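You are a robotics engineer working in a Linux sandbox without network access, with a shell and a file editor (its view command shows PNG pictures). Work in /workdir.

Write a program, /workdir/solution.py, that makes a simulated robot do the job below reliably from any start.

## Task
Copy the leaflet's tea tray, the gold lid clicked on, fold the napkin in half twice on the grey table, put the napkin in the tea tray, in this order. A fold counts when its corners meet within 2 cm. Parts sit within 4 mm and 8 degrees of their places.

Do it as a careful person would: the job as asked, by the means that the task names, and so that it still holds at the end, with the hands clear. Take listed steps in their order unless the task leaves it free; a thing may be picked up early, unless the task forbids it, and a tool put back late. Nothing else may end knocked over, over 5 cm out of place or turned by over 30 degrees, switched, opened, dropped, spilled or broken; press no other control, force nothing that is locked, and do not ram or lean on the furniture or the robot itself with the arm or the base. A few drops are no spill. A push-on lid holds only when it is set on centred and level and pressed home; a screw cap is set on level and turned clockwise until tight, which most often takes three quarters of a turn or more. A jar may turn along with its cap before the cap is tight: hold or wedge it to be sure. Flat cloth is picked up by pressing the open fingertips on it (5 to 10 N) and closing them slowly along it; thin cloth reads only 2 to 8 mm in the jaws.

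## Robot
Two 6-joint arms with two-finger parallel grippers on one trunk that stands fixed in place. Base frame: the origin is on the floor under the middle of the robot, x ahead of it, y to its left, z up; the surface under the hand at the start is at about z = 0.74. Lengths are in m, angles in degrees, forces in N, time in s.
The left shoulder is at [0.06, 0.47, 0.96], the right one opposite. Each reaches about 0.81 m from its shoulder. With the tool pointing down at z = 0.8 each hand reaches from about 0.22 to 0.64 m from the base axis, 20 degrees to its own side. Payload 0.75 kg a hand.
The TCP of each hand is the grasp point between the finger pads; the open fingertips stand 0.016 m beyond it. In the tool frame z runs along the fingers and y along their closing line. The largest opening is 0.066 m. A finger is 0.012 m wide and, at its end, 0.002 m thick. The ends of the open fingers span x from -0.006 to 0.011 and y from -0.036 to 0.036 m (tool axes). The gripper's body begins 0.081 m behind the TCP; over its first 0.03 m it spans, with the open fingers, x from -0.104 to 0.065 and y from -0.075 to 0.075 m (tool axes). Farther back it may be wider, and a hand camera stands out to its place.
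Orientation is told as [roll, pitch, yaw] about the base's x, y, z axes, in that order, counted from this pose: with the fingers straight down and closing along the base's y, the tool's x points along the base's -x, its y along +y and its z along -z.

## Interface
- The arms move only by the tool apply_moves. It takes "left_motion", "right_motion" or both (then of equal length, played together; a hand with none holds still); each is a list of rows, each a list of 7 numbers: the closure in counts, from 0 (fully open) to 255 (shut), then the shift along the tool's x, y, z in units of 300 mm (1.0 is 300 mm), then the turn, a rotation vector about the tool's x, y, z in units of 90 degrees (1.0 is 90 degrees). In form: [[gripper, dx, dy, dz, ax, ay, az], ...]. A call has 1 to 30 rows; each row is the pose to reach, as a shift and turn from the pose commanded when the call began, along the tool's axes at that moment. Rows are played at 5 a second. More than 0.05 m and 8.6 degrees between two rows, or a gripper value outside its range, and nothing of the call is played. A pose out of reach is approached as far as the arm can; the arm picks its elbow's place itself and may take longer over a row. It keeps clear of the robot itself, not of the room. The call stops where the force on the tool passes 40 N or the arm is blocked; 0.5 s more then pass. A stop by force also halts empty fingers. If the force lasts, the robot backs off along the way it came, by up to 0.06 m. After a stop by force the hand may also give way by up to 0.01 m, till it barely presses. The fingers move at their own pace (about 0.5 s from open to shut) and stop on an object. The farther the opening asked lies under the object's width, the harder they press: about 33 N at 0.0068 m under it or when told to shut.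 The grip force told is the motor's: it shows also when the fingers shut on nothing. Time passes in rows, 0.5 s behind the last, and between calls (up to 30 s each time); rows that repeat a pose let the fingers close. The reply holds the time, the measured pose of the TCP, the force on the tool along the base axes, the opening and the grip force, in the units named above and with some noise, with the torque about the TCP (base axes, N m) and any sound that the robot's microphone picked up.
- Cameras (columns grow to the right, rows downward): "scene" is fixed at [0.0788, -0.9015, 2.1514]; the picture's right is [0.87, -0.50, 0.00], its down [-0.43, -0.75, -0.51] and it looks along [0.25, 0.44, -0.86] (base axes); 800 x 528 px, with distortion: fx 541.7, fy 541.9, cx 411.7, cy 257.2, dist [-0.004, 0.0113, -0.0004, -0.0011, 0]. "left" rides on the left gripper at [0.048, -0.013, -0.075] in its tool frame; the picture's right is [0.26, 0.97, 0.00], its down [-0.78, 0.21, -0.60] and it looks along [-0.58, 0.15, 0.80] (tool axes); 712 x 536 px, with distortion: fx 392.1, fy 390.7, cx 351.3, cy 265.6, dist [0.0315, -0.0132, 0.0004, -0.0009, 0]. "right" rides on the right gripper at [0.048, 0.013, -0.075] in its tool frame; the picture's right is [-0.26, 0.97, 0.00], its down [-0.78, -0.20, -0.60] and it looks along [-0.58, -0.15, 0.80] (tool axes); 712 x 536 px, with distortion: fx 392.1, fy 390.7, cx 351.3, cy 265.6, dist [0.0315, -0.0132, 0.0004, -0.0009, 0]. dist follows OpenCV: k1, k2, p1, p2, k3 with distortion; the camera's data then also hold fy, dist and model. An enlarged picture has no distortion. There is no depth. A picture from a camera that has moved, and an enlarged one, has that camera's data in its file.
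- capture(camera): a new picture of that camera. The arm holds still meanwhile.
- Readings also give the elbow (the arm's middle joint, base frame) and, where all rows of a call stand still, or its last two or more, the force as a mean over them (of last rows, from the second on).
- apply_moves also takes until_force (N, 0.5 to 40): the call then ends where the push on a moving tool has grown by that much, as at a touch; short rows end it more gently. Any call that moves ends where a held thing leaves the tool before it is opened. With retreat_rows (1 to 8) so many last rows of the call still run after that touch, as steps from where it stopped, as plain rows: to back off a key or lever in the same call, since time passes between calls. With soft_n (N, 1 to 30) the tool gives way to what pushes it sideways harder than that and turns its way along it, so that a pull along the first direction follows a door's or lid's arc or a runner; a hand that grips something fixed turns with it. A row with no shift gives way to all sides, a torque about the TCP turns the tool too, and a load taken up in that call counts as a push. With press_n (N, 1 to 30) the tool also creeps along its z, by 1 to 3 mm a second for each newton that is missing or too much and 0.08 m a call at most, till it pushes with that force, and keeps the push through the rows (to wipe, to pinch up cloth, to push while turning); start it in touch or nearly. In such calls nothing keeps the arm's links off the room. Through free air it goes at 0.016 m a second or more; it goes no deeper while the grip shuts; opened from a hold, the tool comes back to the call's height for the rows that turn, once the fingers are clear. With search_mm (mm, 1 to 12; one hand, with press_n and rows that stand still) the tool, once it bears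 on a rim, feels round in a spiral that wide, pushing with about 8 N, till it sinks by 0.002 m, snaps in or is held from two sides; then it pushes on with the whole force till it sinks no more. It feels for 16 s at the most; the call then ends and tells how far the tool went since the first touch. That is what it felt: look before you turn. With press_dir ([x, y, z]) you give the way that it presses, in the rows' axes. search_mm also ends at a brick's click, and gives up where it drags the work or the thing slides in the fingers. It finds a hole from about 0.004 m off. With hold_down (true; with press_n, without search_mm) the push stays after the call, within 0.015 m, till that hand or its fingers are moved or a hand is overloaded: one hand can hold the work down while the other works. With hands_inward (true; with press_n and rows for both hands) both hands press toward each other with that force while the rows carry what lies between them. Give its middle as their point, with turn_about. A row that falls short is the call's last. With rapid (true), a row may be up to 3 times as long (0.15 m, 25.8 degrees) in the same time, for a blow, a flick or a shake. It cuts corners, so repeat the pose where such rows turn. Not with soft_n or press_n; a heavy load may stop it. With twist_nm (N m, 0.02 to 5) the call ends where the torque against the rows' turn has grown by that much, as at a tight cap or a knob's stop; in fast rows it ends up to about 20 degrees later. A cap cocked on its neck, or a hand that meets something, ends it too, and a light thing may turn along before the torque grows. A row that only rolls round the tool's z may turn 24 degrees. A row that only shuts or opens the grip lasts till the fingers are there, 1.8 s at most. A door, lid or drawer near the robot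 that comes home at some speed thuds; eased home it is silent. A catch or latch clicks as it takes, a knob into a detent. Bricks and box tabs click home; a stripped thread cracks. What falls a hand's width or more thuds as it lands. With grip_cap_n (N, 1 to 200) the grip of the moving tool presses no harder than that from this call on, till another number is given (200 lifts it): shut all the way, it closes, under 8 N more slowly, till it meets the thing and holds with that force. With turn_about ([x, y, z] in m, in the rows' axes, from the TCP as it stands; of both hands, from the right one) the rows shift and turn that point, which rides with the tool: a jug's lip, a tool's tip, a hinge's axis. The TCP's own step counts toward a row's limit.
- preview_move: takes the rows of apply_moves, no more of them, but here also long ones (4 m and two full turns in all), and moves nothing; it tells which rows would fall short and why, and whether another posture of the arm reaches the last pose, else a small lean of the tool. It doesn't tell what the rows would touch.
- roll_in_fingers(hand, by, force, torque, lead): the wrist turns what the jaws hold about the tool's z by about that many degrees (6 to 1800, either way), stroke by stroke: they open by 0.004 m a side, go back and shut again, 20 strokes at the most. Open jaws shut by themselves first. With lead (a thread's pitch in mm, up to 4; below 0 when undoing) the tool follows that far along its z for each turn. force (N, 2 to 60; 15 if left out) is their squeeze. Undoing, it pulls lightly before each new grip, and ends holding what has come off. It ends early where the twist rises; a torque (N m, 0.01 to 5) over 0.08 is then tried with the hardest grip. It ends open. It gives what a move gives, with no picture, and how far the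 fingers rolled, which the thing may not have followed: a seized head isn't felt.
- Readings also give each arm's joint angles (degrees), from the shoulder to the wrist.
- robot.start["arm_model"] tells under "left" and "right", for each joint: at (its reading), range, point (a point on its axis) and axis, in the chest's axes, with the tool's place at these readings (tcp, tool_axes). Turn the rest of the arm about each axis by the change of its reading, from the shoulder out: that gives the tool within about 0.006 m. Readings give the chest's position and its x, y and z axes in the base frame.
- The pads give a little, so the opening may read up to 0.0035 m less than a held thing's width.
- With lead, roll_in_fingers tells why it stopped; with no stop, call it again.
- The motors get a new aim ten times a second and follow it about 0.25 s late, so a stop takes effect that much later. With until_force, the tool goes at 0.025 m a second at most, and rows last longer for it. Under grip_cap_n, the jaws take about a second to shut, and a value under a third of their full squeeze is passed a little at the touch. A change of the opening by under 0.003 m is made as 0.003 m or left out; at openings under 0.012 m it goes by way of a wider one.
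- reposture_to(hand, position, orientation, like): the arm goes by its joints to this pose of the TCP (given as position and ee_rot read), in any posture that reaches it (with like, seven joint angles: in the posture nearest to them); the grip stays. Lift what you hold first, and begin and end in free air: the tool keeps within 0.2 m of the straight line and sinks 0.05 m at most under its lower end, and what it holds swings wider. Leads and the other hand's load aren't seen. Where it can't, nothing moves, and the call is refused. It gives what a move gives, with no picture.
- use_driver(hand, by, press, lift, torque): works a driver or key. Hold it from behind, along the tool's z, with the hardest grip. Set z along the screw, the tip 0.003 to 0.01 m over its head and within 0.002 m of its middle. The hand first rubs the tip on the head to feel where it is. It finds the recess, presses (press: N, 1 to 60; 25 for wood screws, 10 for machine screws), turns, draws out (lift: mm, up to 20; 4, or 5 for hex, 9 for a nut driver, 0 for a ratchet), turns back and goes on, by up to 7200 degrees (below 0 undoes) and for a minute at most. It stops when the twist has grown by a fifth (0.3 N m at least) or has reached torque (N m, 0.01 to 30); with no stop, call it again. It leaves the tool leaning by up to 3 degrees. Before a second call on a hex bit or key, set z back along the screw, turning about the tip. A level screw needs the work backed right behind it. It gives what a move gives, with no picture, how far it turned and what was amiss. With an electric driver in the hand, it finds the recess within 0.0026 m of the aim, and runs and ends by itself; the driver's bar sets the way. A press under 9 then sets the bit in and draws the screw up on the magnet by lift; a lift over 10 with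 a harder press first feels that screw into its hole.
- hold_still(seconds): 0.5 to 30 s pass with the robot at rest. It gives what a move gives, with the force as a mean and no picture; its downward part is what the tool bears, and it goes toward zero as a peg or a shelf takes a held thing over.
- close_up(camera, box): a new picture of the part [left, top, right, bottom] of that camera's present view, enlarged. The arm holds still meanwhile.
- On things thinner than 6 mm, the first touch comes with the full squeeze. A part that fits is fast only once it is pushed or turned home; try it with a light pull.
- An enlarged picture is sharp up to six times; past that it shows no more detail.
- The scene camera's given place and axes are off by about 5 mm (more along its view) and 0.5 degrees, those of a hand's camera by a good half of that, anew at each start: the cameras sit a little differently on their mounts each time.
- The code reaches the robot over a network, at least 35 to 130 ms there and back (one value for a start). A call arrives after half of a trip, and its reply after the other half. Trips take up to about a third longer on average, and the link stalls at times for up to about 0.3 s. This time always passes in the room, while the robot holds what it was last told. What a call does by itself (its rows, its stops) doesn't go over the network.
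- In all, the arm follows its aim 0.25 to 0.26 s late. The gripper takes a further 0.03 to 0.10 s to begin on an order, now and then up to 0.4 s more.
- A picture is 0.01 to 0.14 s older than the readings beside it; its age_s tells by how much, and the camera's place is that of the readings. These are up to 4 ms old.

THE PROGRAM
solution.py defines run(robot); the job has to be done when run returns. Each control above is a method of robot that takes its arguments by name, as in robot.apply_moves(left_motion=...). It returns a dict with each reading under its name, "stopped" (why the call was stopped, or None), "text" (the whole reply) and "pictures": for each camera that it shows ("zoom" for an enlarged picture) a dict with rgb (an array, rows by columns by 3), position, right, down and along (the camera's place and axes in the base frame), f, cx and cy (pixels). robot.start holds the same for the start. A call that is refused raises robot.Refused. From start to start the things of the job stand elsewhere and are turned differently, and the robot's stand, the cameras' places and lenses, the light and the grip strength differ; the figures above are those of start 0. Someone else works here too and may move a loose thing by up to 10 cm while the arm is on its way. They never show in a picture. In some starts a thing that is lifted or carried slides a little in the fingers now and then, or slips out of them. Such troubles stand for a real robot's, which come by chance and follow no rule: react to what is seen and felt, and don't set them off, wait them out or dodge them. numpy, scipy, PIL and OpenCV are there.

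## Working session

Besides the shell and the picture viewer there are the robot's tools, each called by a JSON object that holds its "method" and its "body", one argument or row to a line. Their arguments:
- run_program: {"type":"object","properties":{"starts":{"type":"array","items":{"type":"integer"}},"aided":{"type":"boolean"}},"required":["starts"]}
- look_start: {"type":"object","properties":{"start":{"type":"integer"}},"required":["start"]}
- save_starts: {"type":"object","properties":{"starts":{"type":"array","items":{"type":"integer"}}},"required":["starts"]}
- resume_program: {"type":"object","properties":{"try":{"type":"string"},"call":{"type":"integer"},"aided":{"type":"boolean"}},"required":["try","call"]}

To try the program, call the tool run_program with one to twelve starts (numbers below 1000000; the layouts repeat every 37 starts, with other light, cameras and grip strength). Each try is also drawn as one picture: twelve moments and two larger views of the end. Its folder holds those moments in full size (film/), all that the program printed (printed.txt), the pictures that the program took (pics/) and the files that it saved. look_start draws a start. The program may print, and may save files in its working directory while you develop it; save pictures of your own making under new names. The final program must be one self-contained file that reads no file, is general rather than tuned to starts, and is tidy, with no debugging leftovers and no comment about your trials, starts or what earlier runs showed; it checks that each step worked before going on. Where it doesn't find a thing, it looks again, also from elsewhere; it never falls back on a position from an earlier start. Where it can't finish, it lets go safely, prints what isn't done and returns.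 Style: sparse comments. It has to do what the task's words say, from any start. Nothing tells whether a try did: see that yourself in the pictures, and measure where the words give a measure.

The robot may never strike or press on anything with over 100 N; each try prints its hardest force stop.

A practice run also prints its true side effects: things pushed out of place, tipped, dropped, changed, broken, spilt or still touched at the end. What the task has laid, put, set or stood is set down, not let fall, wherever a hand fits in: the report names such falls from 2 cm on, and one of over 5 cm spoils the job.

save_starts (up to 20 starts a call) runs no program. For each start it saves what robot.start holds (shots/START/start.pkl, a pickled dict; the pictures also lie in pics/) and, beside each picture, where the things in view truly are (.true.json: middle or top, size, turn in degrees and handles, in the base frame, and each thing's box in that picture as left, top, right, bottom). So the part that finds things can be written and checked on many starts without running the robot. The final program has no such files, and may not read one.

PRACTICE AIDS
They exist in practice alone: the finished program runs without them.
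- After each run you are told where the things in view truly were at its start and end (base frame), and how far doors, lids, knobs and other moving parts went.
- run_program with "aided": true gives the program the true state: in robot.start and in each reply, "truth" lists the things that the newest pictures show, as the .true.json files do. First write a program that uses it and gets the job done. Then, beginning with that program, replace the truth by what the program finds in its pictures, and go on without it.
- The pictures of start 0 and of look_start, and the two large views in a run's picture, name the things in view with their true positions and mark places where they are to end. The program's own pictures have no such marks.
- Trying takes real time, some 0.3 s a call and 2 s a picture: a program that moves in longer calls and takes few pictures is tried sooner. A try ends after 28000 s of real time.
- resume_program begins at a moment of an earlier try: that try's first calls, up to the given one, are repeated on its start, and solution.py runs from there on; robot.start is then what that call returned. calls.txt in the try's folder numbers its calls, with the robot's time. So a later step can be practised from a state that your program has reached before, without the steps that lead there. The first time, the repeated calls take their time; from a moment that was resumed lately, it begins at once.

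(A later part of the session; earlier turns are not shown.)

{"method": "run_program", "body": {
  "starts": [518,521,523,526,528,531,535,537,539,543,545,554],
  "aided": false
}}

```text
start 518: the program ran to its end; ended at 695 s after 403 calls; force stops 0; side effects: none; picture: runs/058_start518/film.png
truly, at the start (base frame, m): small tea cup middle [0.694, 0.344, 0.767], turned 177.0 degrees; small tea cup middle [0.303, 0.251, 0.767], turned -130.0 degrees; honey pot middle [0.406, 0.256, 0.777], turned -65.0 degrees; honey pot lid middle [0.288, 0.407, 0.754], turned 150.0 degrees; tea caddy middle [0.589, 0.135, 0.773], turned -88.0 degrees; tea strainer middle [0.5, 0.173, 0.754], turned 169.0 degrees; caddy lid middle [0.497, 0.297, 0.748], turned 177.0 degrees; napkin middle [0.491, -0.12, 0.74], its own corners [[0.287, 0.025, 0.741], [0.347, -0.313, 0.741], [0.685, -0.26, 0.745], [0.625, 0.078, 0.741]], 100% lying open; grey table top [0.585, -0.14, 0.74], turned -90.0 degrees; tea tray top [0.396, -0.485, 0.746], turned -90.0 degrees
truly, at the end (base frame, m): small tea cup middle [0.553, -0.451, 0.773], turned 127.0 degrees; small tea cup middle [0.553, -0.38, 0.773], turned 167.0 degrees; honey pot middle [0.553, -0.52, 0.783], turned 144.0 degrees; honey pot lid middle [0.554, -0.521, 0.827], turned 38.0 degrees; tea caddy middle [0.552, -0.591, 0.779], turned 142.0 degrees; tea strainer middle [0.554, -0.38, 0.789], turned 131.0 degrees; caddy lid middle [0.552, -0.591, 0.81], turned 22.0 degrees; napkin middle [0.399, -0.498, 0.75], its own corners [[0.305, -0.417, 0.747], [0.332, -0.424, 0.747], [0.336, -0.397, 0.747], [0.307, -0.429, 0.747]], 28% lying open; grey table top [0.585, -0.14, 0.74], turned -90.0 degrees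; tea tray top [0.396, -0.485, 0.746], turned -90.0 degrees; tea tray middle [0.44, -0.485, 0.749], turned -90.0 degrees; tea tray leaflet middle [0.783, -0.405, 0.873], turned -83.0 degrees

start 521: the program ran to its end; ended at 660 s after 399 calls; force stops 0; side effects: none; picture: runs/058_start521/film.png
truly, at the start (base frame, m): small tea cup middle [0.355, 0.424, 0.767], turned 147.0 degrees; small tea cup middle [0.724, 0.395, 0.767], turned -26.0 degrees; honey pot middle [0.401, 0.257, 0.777], turned 48.0 degrees; honey pot lid middle [0.29, 0.315, 0.754], turned 36.0 degrees; tea caddy middle [0.505, 0.362, 0.773], turned -80.0 degrees; tea strainer middle [0.555, 0.265, 0.754], turned 81.0 degrees; caddy lid middle [0.587, 0.389, 0.748], turned -131.0 degrees; napkin middle [0.469, -0.021, 0.74], its own corners [[0.261, 0.118, 0.741], [0.332, -0.218, 0.741], [0.667, -0.154, 0.741], [0.597, 0.182, 0.741]], 100% lying open; grey table top [0.585, -0.04, 0.74], turned -90.0 degrees; tea tray top [0.397, -0.385, 0.746], turned -90.0 degrees; tea tray middle [0.44, -0.385, 0.749], turned -90.0 degrees
truly, at the end (base frame, m): small tea cup middle [0.553, -0.35, 0.773], turned 99.0 degrees; small tea cup middle [0.553, -0.28, 0.773], turned -124.0 degrees; honey pot middle [0.553, -0.42, 0.783], turned 20.0 degrees; honey pot lid middle [0.551, -0.421, 0.827], turned -39.0 degrees; tea caddy middle [0.553, -0.49, 0.779], turned 118.0 degrees; tea strainer middle [0.553, -0.28, 0.788], turned 24.0 degrees; caddy lid middle [0.553, -0.49, 0.81], turned 70.0 degrees; napkin middle [0.404, -0.392, 0.749], its own corners [[0.317, -0.306, 0.747], [0.336, -0.307, 0.747], [0.34, -0.299, 0.747], [0.336, -0.3, 0.747]], 28% lying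 open; grey table top [0.585, -0.04, 0.74], turned -90.0 degrees; tea tray top [0.397, -0.385, 0.746], turned -90.0 degrees; tea tray middle [0.44, -0.385, 0.749], turned -90.0 degrees; tea tray leaflet middle [0.771, -0.389, 0.873], turned -82.0 degrees

start 523: the program ran to its end; ended at 714 s after 431 calls; force stops 0; side effects: none; picture: runs/058_start523/film.png
truly, at the start (base frame, m): small tea cup middle [0.344, 0.464, 0.767], turned -113.0 degrees; small tea cup middle [0.314, 0.237, 0.767], turned -134.0 degrees; honey pot middle [0.554, 0.463, 0.777], turned 82.0 degrees; honey pot lid middle [0.426, 0.433, 0.754], turned 15.0 degrees; tea caddy middle [0.644, 0.329, 0.773], turned 104.0 degrees; tea strainer middle [0.283, 0.36, 0.754], turned 70.0 degrees; caddy lid middle [0.402, 0.287, 0.748], turned -109.0 degrees; napkin middle [0.478, -0.007, 0.74], its own corners [[0.296, 0.165, 0.741], [0.309, -0.179, 0.741], [0.651, -0.172, 0.741], [0.638, 0.171, 0.741]], 100% lying open; grey table top [0.585, -0.04, 0.74], turned -90.0 degrees; tea tray top [0.396, -0.385, 0.746], turned -90.0 degrees
truly, at the end (base frame, m): small tea cup middle [0.553, -0.35, 0.773], turned -174.0 degrees; small tea cup middle [0.553, -0.28, 0.773], turned 176.0 degrees; honey pot middle [0.553, -0.421, 0.783], turned 23.0 degrees; honey pot lid middle [0.552, -0.421, 0.827], turned -91.0 degrees; tea caddy middle [0.552, -0.491, 0.779], turned -49.0 degrees; tea strainer middle [0.554, -0.281, 0.788], turned 23.0 degrees; caddy lid middle [0.552, -0.491, 0.81], turned 113.0 degrees; napkin middle [0.399, -0.402, 0.75], its own corners [[0.317, -0.318, 0.748], [0.32, -0.325, 0.747], [0.323, -0.304, 0.747], [0.32, -0.338, 0.749]],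 27% lying open; grey table top [0.585, -0.04, 0.74], turned -90.0 degrees; tea tray top [0.396, -0.385, 0.746], turned -90.0 degrees; tea tray middle [0.44, -0.385, 0.749], turned -90.0 degrees; tea tray leaflet middle [0.799, -0.378, 0.873], turned -87.0 degrees
the fingers did not catch both layers

start 526: the program ran to its end; ended at 716 s after 412 calls; force stops 0; side effects: none; picture: runs/058_start526/film.png
truly, at the start (base frame, m): small tea cup middle [0.301, 0.427, 0.767], turned -140.0 degrees; small tea cup middle [0.342, 0.226, 0.767], turned 172.0 degrees; honey pot middle [0.522, 0.357, 0.777], turned 59.0 degrees; honey pot lid middle [0.529, 0.464, 0.754], turned -69.0 degrees; tea caddy middle [0.405, 0.337, 0.773], turned -23.0 degrees; tea strainer middle [0.716, 0.221, 0.754], turned -177.0 degrees; caddy lid middle [0.408, 0.465, 0.748], turned -176.0 degrees; napkin middle [0.439, -0.03, 0.74], its own corners [[0.251, 0.135, 0.741], [0.277, -0.207, 0.741], [0.617, -0.189, 0.741], [0.593, 0.154, 0.741]], 100% lying open; grey table top [0.585, -0.04, 0.74], turned -90.0 degrees; tea tray top [0.396, -0.385, 0.746], turned -90.0 degrees
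truly, at the end (base frame, m): small tea cup middle [0.554, -0.351, 0.773], turned 169.0 degrees; small tea cup middle [0.553, -0.281, 0.773], turned 123.0 degrees; honey pot middle [0.553, -0.421, 0.783], turned 9.0 degrees; honey pot lid middle [0.552, -0.421, 0.827], turned 176.0 degrees; tea caddy middle [0.552, -0.493, 0.779], turned -170.0 degrees; tea strainer middle [0.554, -0.282, 0.788], turned 127.0 degrees; caddy lid middle [0.552, -0.493, 0.81], turned 87.0 degrees; napkin middle [0.407, -0.401, 0.75], its own corners [[0.333, -0.314, 0.748], [0.338, -0.32, 0.747], [0.34, -0.299, 0.747], [0.316, -0.334, 0.747]], 29% lying open; grey table top [0.585, -0.04, 0.74], turned -90.0 degrees; tea tray top [0.397, -0.386, 0.746], turned -90.0 degrees; tea tray middle [0.44, -0.386, 0.749], turned -90.0 degrees; tea tray leaflet middle [0.79, -0.408, 0.873], turned -89.0 degrees
the strainer slipped out
the gold lid slipped out

start 528: the program ran to its end; ended at 771 s after 502 calls; force stops 1, the hardest at 40 N; side effects: none; picture: runs/058_start528/film.png
truly, at the start (base frame, m): small tea cup middle [0.349, 0.366, 0.767], turned 14.0 degrees; small tea cup middle [0.3, 0.233, 0.767], turned 174.0 degrees; honey pot middle [0.541, 0.302, 0.777], turned -45.0 degrees; honey pot lid middle [0.434, 0.386, 0.754], turned -116.0 degrees; tea caddy middle [0.414, 0.267, 0.773], turned 105.0 degrees; tea strainer middle [0.662, 0.301, 0.754], turned 64.0 degrees; caddy lid middle [0.47, 0.476, 0.748], turned -37.0 degrees; napkin middle [0.474, -0.011, 0.74], its own corners [[0.28, 0.147, 0.741], [0.319, -0.194, 0.741], [0.659, -0.163, 0.741], [0.62, 0.179, 0.741]], 100% lying open; grey table top [0.585, -0.04, 0.74], turned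 -90.0 degrees; tea tray top [0.396, -0.385, 0.746], turned -90.0 degrees; tea tray middle [0.44, -0.385, 0.749], turned -90.0 degrees
truly, at the end (base frame, m): small tea cup middle [0.553, -0.35, 0.773], turned 3.0 degrees; small tea cup middle [0.553, -0.281, 0.773], turned 122.0 degrees; honey pot middle [0.553, -0.421, 0.783], turned -92.0 degrees; honey pot lid middle [0.552, -0.421, 0.827], turned 138.0 degrees; tea caddy middle [0.46, -0.316, 0.771], turned 0.0 degrees; tea strainer middle [0.553, -0.281, 0.788], turned 9.0 degrees; caddy lid middle [0.469, -0.503, 0.76], turned 103.0 degrees; napkin middle [0.474, -0.011, 0.74], its own corners [[0.28, 0.147, 0.741], [0.318, -0.194, 0.741], [0.658, -0.163, 0.741], [0.62, 0.179, 0.741]], 100% lying open; grey table top [0.585, -0.04, 0.74], turned -90.0 degrees; tea tray top [0.397, -0.385, 0.746], turned -90.0 degrees; tea tray middle [0.44, -0.385, 0.749], turned -90.0 degrees; tea tray leaflet middle [0.769, -0.283, 0.873], turned -87.0 degrees
the cup slipped out
the gold lid slipped out
the gold lid slipped out
the gold lid is not on its seat
the gold lid is not where it was
the tray is not where it was
the tray is not where it was
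the tray is not where it was
the gold lid is not where it was
the gold lid is not where it was
the gold lid is not where it was
the gold lid is not where it was
Not done: laying the tea tray, the first fold, the second fold, putting the napkin in the tray, because the gold lid is not in its place.

start 531: the program ran to its end; ended at 646 s after 395 calls; force stops 0; side effects: none; picture: runs/058_start531/film.png
truly, at the start (base frame, m): small tea cup middle [0.485, 0.349, 0.767], turned -92.0 degrees; small tea cup middle [0.42, 0.266, 0.767], turned -153.0 degrees; honey pot middle [0.385, 0.393, 0.777], turned 178.0 degrees; honey pot lid middle [0.627, 0.473, 0.754], turned 155.0 degrees; tea caddy middle [0.584, 0.296, 0.773], turned -98.0 degrees; tea strainer middle [0.694, 0.327, 0.754], turned -49.0 degrees; caddy lid middle [0.329, 0.47, 0.748], turned 30.0 degrees; napkin middle [0.47, -0.009, 0.74], its own corners [[0.293, 0.168, 0.741], [0.296, -0.175, 0.741], [0.638, -0.179, 0.741], [0.635, 0.164, 0.741]], 100% lying open; grey table top [0.585, -0.04, 0.74], turned -90.0 degrees; tea tray top [0.396, -0.385, 0.746], turned -90.0 degrees
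truly, at the end (base frame, m): small tea cup middle [0.553, -0.35, 0.773], turned -140.0 degrees; small tea cup middle [0.553, -0.28, 0.773], turned 140.0 degrees; honey pot middle [0.553, -0.42, 0.783], turned 130.0 degrees; honey pot lid middle [0.552, -0.421, 0.827], turned 38.0 degrees; tea caddy middle [0.552, -0.491, 0.779], turned 111.0 degrees; tea strainer middle [0.553, -0.281, 0.789], turned -100.0 degrees; caddy lid middle [0.552, -0.491, 0.81], turned -140.0 degrees; napkin middle [0.404, -0.404, 0.749], its own corners [[0.308, -0.32, 0.747], [0.33, -0.322, 0.747], [0.341, -0.318, 0.747], [0.326, -0.316, 0.747]], 28% lying open; grey table top [0.585, -0.04, 0.74], turned -90.0 degrees; tea tray top [0.397, -0.385, 0.746], turned -90.0 degrees; tea tray middle [0.44, -0.385, 0.749], turned -90.0 degrees; tea tray leaflet middle [0.761, -0.317, 0.873], turned -86.0 degrees

start 535: the program ran to its end; ended at 644 s after 384 calls; force stops 0; side effects: none; picture: runs/058_start535/film.png
truly, at the start (base frame, m): small tea cup middle [0.326, 0.367, 0.767], turned -86.0 degrees; small tea cup middle [0.481, 0.443, 0.767], turned -175.0 degrees; honey pot middle [0.684, 0.296, 0.777], turned 140.0 degrees; honey pot lid middle [0.396, 0.172, 0.754], turned -18.0 degrees; tea caddy middle [0.483, 0.283, 0.773], turned 135.0 degrees; tea strainer middle [0.593, 0.194, 0.754], turned 149.0 degrees; caddy lid middle [0.509, 0.17, 0.748], turned -98.0 degrees; napkin middle [0.464, -0.061, 0.74], its own corners [[0.246, 0.062, 0.741], [0.342, -0.268, 0.741], [0.672, -0.18, 0.741], [0.576, 0.15, 0.741]], 100% lying open; grey table top [0.585, -0.09, 0.74], turned -90.0 degrees; tea tray top [0.396, -0.435, 0.746], turned -90.0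 degrees; tea tray middle [0.44, -0.435, 0.749], turned -90.0 degrees
truly, at the end (base frame, m): small tea cup middle [0.553, -0.328, 0.773], turned -165.0 degrees; small tea cup middle [0.553, -0.398, 0.773], turned 122.0 degrees; honey pot middle [0.553, -0.469, 0.783], turned -1.0 degrees; honey pot lid middle [0.553, -0.468, 0.827], turned -93.0 degrees; tea caddy middle [0.553, -0.539, 0.779], turned -14.0 degrees; tea strainer middle [0.554, -0.328, 0.789], turned 110.0 degrees; caddy lid middle [0.553, -0.539, 0.81], turned 131.0 degrees; napkin middle [0.404, -0.447, 0.75], its own corners [[0.313, -0.36, 0.748], [0.342, -0.368, 0.746], [0.336, -0.36, 0.747], [0.328, -0.357, 0.748]], 28% lying open; grey table top [0.585, -0.09, 0.74], turned -90.0 degrees; tea tray top [0.397, -0.434, 0.746], turned -90.0 degrees; tea tray middle [0.44, -0.434, 0.749], turned -90.0 degrees; tea tray leaflet middle [0.804, -0.356, 0.873], turned -90.0 degrees

start 537: the program ran to its end; ended at 491 s after 277 calls; force stops 0; side effects: none; picture: runs/058_start537/film.png
truly, at the start (base frame, m): small tea cup middle [0.367, 0.386, 0.767], turned 100.0 degrees; small tea cup middle [0.358, 0.278, 0.767], turned -126.0 degrees; honey pot middle [0.644, 0.418, 0.777], turned -171.0 degrees; honey pot lid middle [0.289, 0.493, 0.754], turned -163.0 degrees; tea caddy middle [0.582, 0.299, 0.773], turned 119.0 degrees; tea strainer middle [0.704, 0.19, 0.754], turned -12.0 degrees; caddy lid middle [0.51, 0.456, 0.748], turned 178.0 degrees; napkin middle [0.506, -0.016, 0.74], its own corners [[0.296, 0.12, 0.741], [0.372, -0.215, 0.741], [0.706, -0.146, 0.746], [0.63, 0.189, 0.741]], 100% lying open; grey table top [0.585, -0.04, 0.74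], turned -90.0 degrees; tea tray top [0.397, -0.385, 0.746], turned -90.0 degrees; tea tray middle [0.44, -0.385, 0.749], turned -90.0 degrees
truly, at the end (base frame, m): small tea cup middle [0.58, -0.326, 0.783], turned 82.0 degrees; small tea cup middle [0.553, -0.28, 0.773], turned 159.0 degrees; honey pot middle [0.578, -0.397, 0.785], turned 144.0 degrees; honey pot lid middle [0.289, 0.493, 0.754], turned -163.0 degrees; tea caddy middle [0.582, 0.299, 0.773], turned 119.0 degrees; tea strainer middle [0.554, -0.279, 0.788], turned -80.0 degrees; napkin middle [0.506, -0.016, 0.74], its own corners [[0.296, 0.12, 0.741], [0.372, -0.215, 0.741], [0.706, -0.146, 0.746], [0.63, 0.189, 0.741]], 100% lying open; grey table top [0.585, -0.04, 0.74], turned -90.0 degrees; tea tray top [0.397, -0.385, 0.746], turned -90.0 degrees; tea tray middle [0.441, -0.385, 0.749], turned -90.0 degrees; tea tray leaflet middle [0.768, -0.347, 0.873], turned -95.0 degrees
the honey pot is not on its seat
Not done: laying the tea tray, the first fold, the second fold, putting the napkin in the tray, because the honey pot was not found standing on the table.

start 539: the program ran to its end; ended at 720 s after 459 calls; force stops 0; side effects: none; picture: runs/058_start539/film.png
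truly, at the start (base frame, m): small tea cup middle [0.456, 0.303, 0.767], turned 140.0 degrees; small tea cup middle [0.318, 0.347, 0.767], turned 5.0 degrees; honey pot middle [0.626, 0.462, 0.777], turned 121.0 degrees; honey pot lid middle [0.342, 0.442, 0.754], turned 165.0 degrees; tea caddy middle [0.462, 0.515, 0.773], turned 19.0 degrees; tea strainer middle [0.366, 0.538, 0.754], turned -70.0 degrees; caddy lid middle [0.665, 0.337, 0.748], turned 90.0 degrees; napkin middle [0.451, 0.035, 0.74], its own corners [[0.249, 0.182, 0.741], [0.306, -0.156, 0.741], [0.644, -0.106, 0.741], [0.587, 0.232, 0.741]], 100% lying open; grey table top [0.585, 0.01, 0.74], turned -90.0 degrees; tea tray top [0.397, -0.335, 0.746], turned -90.0 degrees
truly, at the end (base frame, m): small tea cup middle [0.553, -0.23, 0.773], turned 72.0 degrees; small tea cup middle [0.553, -0.3, 0.773], turned -33.0 degrees; honey pot middle [0.553, -0.37, 0.783], turned 61.0 degrees; honey pot lid middle [0.552, -0.371, 0.827], turned 68.0 degrees; tea caddy middle [0.552, -0.439, 0.779], turned -50.0 degrees; tea strainer middle [0.554, -0.229, 0.788], turned -152.0 degrees; caddy lid middle [0.552, -0.439, 0.81], turned 43.0 degrees; napkin middle [0.403, -0.34, 0.749], its own corners [[0.308, -0.259, 0.747], [0.33, -0.262, 0.747], [0.338, -0.25, 0.747], [0.325, -0.252, 0.747]], 29% lying open; grey table top [0.585, 0.01, 0.74], turned -90.0 degrees; tea tray top [0.397, -0.335, 0.746], turned -90.0 degrees; tea tray middle [0.44, -0.335, 0.749], turned -90.0 degrees; tea tray leaflet middle [0.774, -0.258, 0.873], turned -84.0 degrees

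start 543: the program ran to its end; ended at 681 s after 426 calls; force stops 0; side effects: none; picture: runs/058_start543/film.png
truly, at the start (base frame, m): small tea cup middle [0.75, 0.423, 0.767], turned 6.0 degrees; small tea cup middle [0.28, 0.491, 0.767], turned -76.0 degrees; honey pot middle [0.469, 0.502, 0.777], turned -83.0 degrees; honey pot lid middle [0.433, 0.327, 0.754], turned -111.0 degrees; tea caddy middle [0.527, 0.408, 0.773], turned 157.0 degrees; tea strainer middle [0.685, 0.221, 0.754], turned 158.0 degrees; caddy lid middle [0.281, 0.384, 0.748], turned 122.0 degrees; napkin middle [0.486, 0.039, 0.74], its own corners [[0.321, 0.227, 0.741], [0.302, -0.116, 0.741], [0.642, -0.142, 0.741], [0.662, 0.201, 0.741]], 100% lying open; grey table top [0.585, 0.01, 0.74], turned -90.0 degrees; tea tray top [0.396, -0.335, 0.746], turned -90.0 degrees; tea tray middle [0.44, -0.335, 0.749], turned -90.0 degrees
truly, at the end (base frame, m): small tea cup middle [0.553, -0.23, 0.773], turned -87.0 degrees; small tea cup middle [0.553, -0.3, 0.773], turned -152.0 degrees; honey pot middle [0.553, -0.37, 0.783], turned -143.0 degrees; honey pot lid middle [0.554, -0.371, 0.827], turned 163.0 degrees; tea caddy middle [0.553, -0.441, 0.779], turned 99.0 degrees; tea strainer middle [0.554, -0.229, 0.788], turned 112.0 degrees; caddy lid middle [0.553, -0.441, 0.81], turned 80.0 degrees; napkin middle [0.405, -0.349, 0.75], its own corners [[0.307, -0.269, 0.747], [0.337, -0.27, 0.747], [0.331, -0.266, 0.747], [0.322, -0.267, 0.748]], 27% lying open; grey table top [0.585, 0.01, 0.74], turned -90.0 degrees; tea tray top [0.396, -0.335, 0.746], turned -90.0 degrees; tea tray middle [0.44, -0.335, 0.749], turned -90.0 degrees; tea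 tray leaflet middle [0.775, -0.332, 0.873], turned -85.0 degrees

start 545: the program ran to its end; ended at 699 s after 403 calls; force stops 0; side effects: none; picture: runs/058_start545/film.png
truly, at the start (base frame, m): small tea cup middle [0.281, 0.363, 0.767], turned -31.0 degrees; small tea cup middle [0.378, 0.328, 0.767], turned -71.0 degrees; honey pot middle [0.581, 0.41, 0.777], turned -79.0 degrees; honey pot lid middle [0.476, 0.296, 0.754], turned 55.0 degrees; tea caddy middle [0.488, 0.188, 0.773], turned -20.0 degrees; tea strainer middle [0.643, 0.254, 0.754], turned 22.0 degrees; caddy lid middle [0.314, 0.2, 0.748], turned 159.0 degrees; napkin middle [0.474, -0.066, 0.74], its own corners [[0.319, 0.131, 0.741], [0.282, -0.21, 0.741], [0.62, -0.255, 0.741], [0.658, 0.087, 0.741]], 100% lying open; grey table top [0.585, -0.09, 0.74], turned -90.0 degrees; tea tray top [0.396, -0.435, 0.746], turned -90.0 degrees; tea tray middle [0.44, -0.435, 0.749], turned -90.0 degrees
truly, at the end (base frame, m): small tea cup middle [0.553, -0.4, 0.773], turned -73.0 degrees; small tea cup middle [0.553, -0.33, 0.773], turned -147.0 degrees; honey pot middle [0.553, -0.47, 0.783], turned 114.0 degrees; honey pot lid middle [0.555, -0.47, 0.827], turned -42.0 degrees; tea caddy middle [0.552, -0.54, 0.779], turned -162.0 degrees; tea strainer middle [0.553, -0.33, 0.788], turned -18.0 degrees; caddy lid middle [0.552, -0.54, 0.81], turned 33.0 degrees; napkin middle [0.394, 0.036, 0.741], its own corners [[0.304, 0.21, 0.741], [0.321, -0.133, 0.742], [0.322, -0.138, 0.741], [0.309, 0.204, 0.741]], 52% lying open; grey table top [0.585, -0.09, 0.74], turned -90.0 degrees; tea tray top [0.396, -0.435, 0.746], turned -90.0 degrees; tea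 tray middle [0.44, -0.435, 0.749], turned -90.0 degrees; tea tray leaflet middle [0.773, -0.449, 0.873], turned -85.0 degrees
the napkin is not where it was
the napkin is not where it was
the napkin is not where it was
the napkin is not where it was
Not done: the second fold, putting the napkin in the tray, because the napkin is not where it was.

start 554: the program ran to its end; ended at 677 s after 395 calls; force stops 0; side effects: none; picture: runs/058_start554/film.png
truly, at the start (base frame, m): small tea cup middle [0.355, 0.43, 0.767], turned 30.0 degrees; small tea cup middle [0.308, 0.275, 0.767], turned 108.0 degrees; honey pot middle [0.596, 0.375, 0.777], turned -9.0 degrees; honey pot lid middle [0.464, 0.242, 0.754], turned -164.0 degrees; tea caddy middle [0.334, 0.182, 0.773], turned -18.0 degrees; tea strainer middle [0.685, 0.167, 0.754], turned -13.0 degrees; caddy lid middle [0.466, 0.341, 0.748], turned -90.0 degrees; napkin middle [0.423, -0.053, 0.74], its own corners [[0.243, 0.12, 0.741], [0.253, -0.223, 0.741], [0.594, -0.22, 0.741], [0.584, 0.124, 0.741]], 100% lying open; grey table top [0.535, -0.09, 0.74], turned -90.0 degrees; tea tray middle [0.39, -0.435, 0.749], turned -90.0 degrees
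truly, at the end (base frame, m): small tea cup middle [0.503, -0.4, 0.773], turned -29.0 degrees; small tea cup middle [0.503, -0.33, 0.773], turned 48.0 degrees; honey pot middle [0.503, -0.47, 0.783], turned -168.0 degrees; honey pot lid middle [0.501, -0.47, 0.827], turned 110.0 degrees; tea caddy middle [0.503, -0.54, 0.779], turned -134.0 degrees; tea strainer middle [0.503, -0.33, 0.788], turned -84.0 degrees; caddy lid middle [0.503, -0.54, 0.81], turned 124.0 degrees; napkin middle [0.354, -0.452, 0.748], its own corners [[0.262, -0.367, 0.747], [0.28, -0.369, 0.747], [0.288, -0.364, 0.747], [0.285, -0.361, 0.749]], 28% lying open; grey table top [0.535, -0.09, 0.74], turned -90.0 degrees; tea tray top [0.346, -0.435, 0.746], turned -90.0 degrees; tea tray middle [0.39, -0.435, 0.749], turned -90.0 degrees; tea tray leaflet middle [0.734, -0.407, 0.873], turned -81.0 degrees
```

```bash
cd /workdir; ls runs/058_start518
```

```text
calls.txt
film
film.png
pics
printed.txt
solution.py
```

```bash
cd /workdir; ls runs/058_start545/pics | tail -22 | tr '\n' ' '; cat > dev/pp.py <<'EOF'
import sys,glob,cv2,numpy as np
out,cols,w=sys.argv[1],int(sys.argv[2]),int(sys.argv[3]); ims=[]
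for a in sys.argv[4:]:
    r,idx=a.split(':'); d='runs/%s_start%s'%tuple(r.split('_')); F=sorted(f for f in glob.glob(d+'/pics/*') if f[-3:] in('png','jpg'))
    for i in eval('np.r_[%s]'%idx.replace('..',':')):
        im=cv2.imread(F[i]); im=cv2.resize(im,(w,w*536//712),interpolation=cv2.INTER_AREA); cv2.putText(im,r+' '+F[i].split('/')[-1][:-4],(3,14),0,.45,(255,0,0),1); ims.append(im)
while len(ims)%cols: ims.append(ims[0]*0)
cv2.imwrite(out,np.vstack([np.hstack(ims[i:i+cols]) for i in range(0,len(ims),cols)]),[1,85])
EOF
python dev/pp.py dev/n126.jpg 4 400 058_545:-8..0; for s in 528 537; do echo; ls runs/058_start$s/pics | grep -v json | wc -l; done; grep -n -v "apply_moves$\|capture$\|reposture_to$" runs/058_start528/calls.txt | head -20; awk '{if(NR>1 && $2-p>9) print "long",$0,$2-p; p=$2}' runs/058_start528/calls.txt runs/058_start537/calls.txt
```

```text
414_left.json 414_left.png 417_right.json 417_right.png 420_right.json 420_right.png 424_left.json 424_left.png 427_right.json 427_right.png 430_right.json 430_right.png 433_left.json 433_left.png 436_right.json 436_right.png 440_right.json 440_right.png 443_left.json 443_left.png 446_right.json 446_right.png 
135

87
```

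View /workdir/dev/n126.jpg

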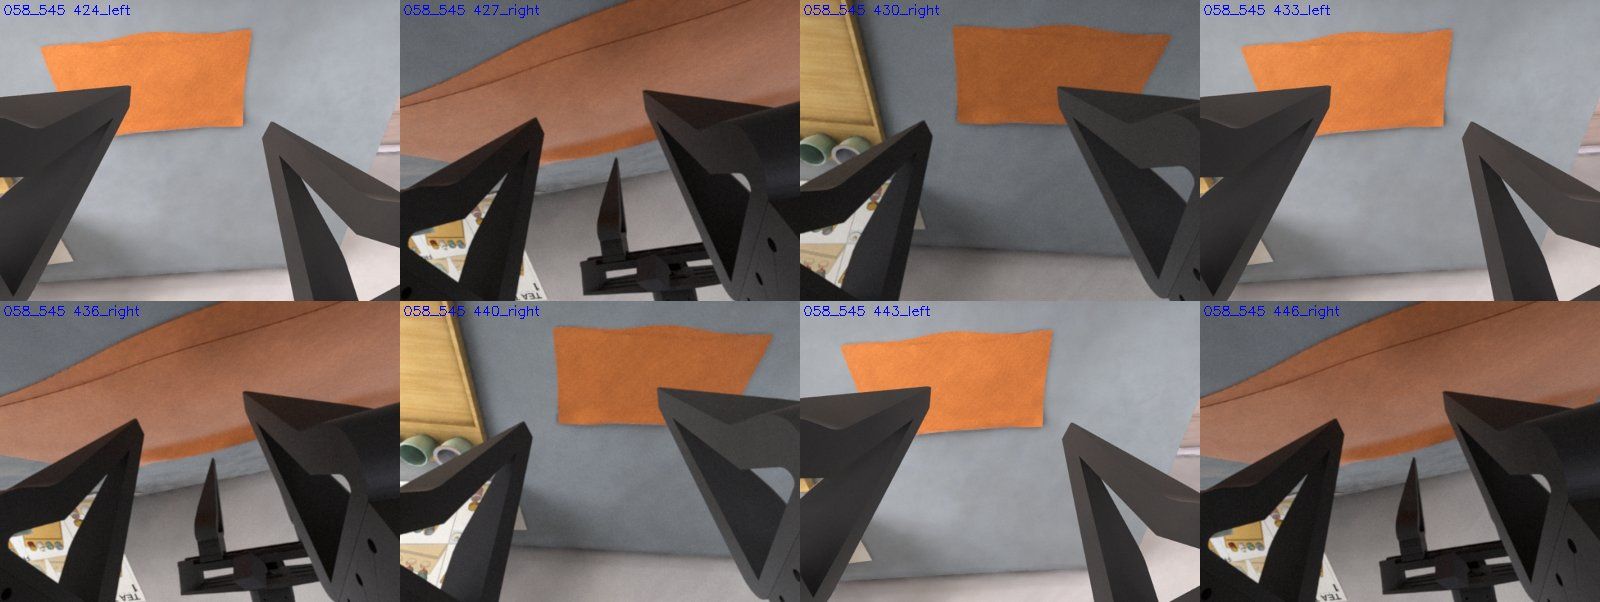

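View /workdir/runs/058_start537/film.png

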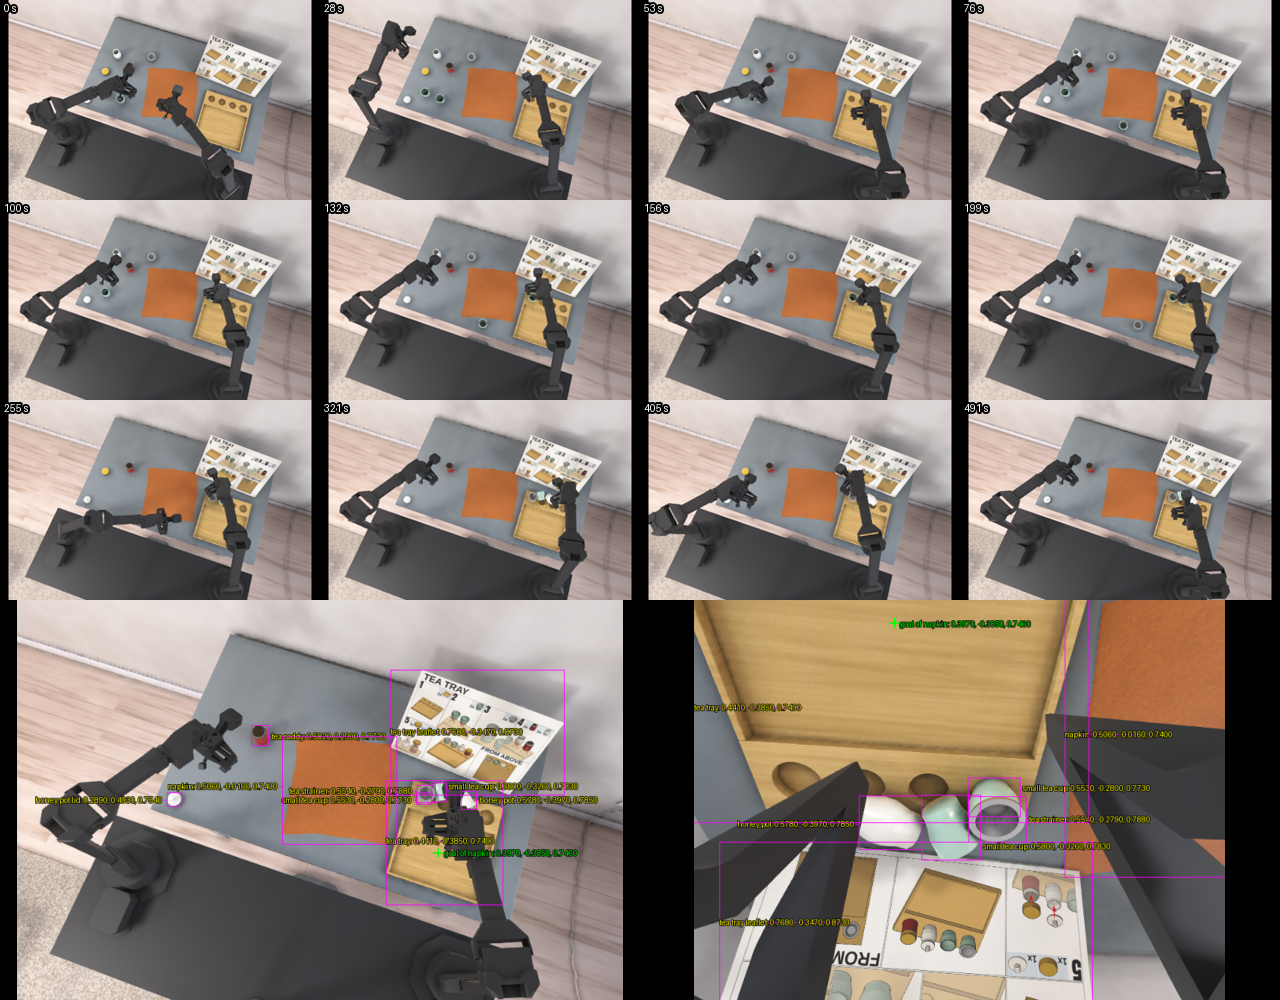

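```bash
cd /workdir; python dev/pp.py dev/n127.jpg 4 400 058_537:49..61; python dev/pp.py dev/n128.jpg 5 320 058_528:84..104; ls runs/058_start537/pics | grep png | sed -n '50,62p' | tr '\n' ' '; sed -n '165,200p' runs/058_start537/calls.txt | awk '{printf "%s:%s:%s ",$1,$2,substr($4,1,3)}'
```

```text
233_right.png 235_right.png 237_right.png 240_right.png 242_right.png 244_left.png 246_left.png 248_left.png 251_left.png 253_left.png 255_left.png 258_left.png 260_left.png 165:263.4:app 166:263.5:cap 167:268.1:app 168:271.6:app 169:271.7:cap 170:274.2:app 171:276.4:app 172:277.9:app 173:279.6:app 174:283.8:app 175:283.9:cap 176:286.5:app 177:286.5:cap 178:288.4:app 179:289.3:app 180:290.1:app 181:290.9:app 182:291.0:cap 183:292.0:app 184:292.9:app 185:293.7:app 186:294.5:app 187:294.6:cap 188:296.8:app 189:297.6:app 190:298.6:app 191:300.8:app 192:302.2:app 193:302.3:cap 194:303.4:app 195:304.8:app 196:306.6:app 197:306.9:cap 198:310.5:app 199:310.6:cap 200:313.5:app 
```

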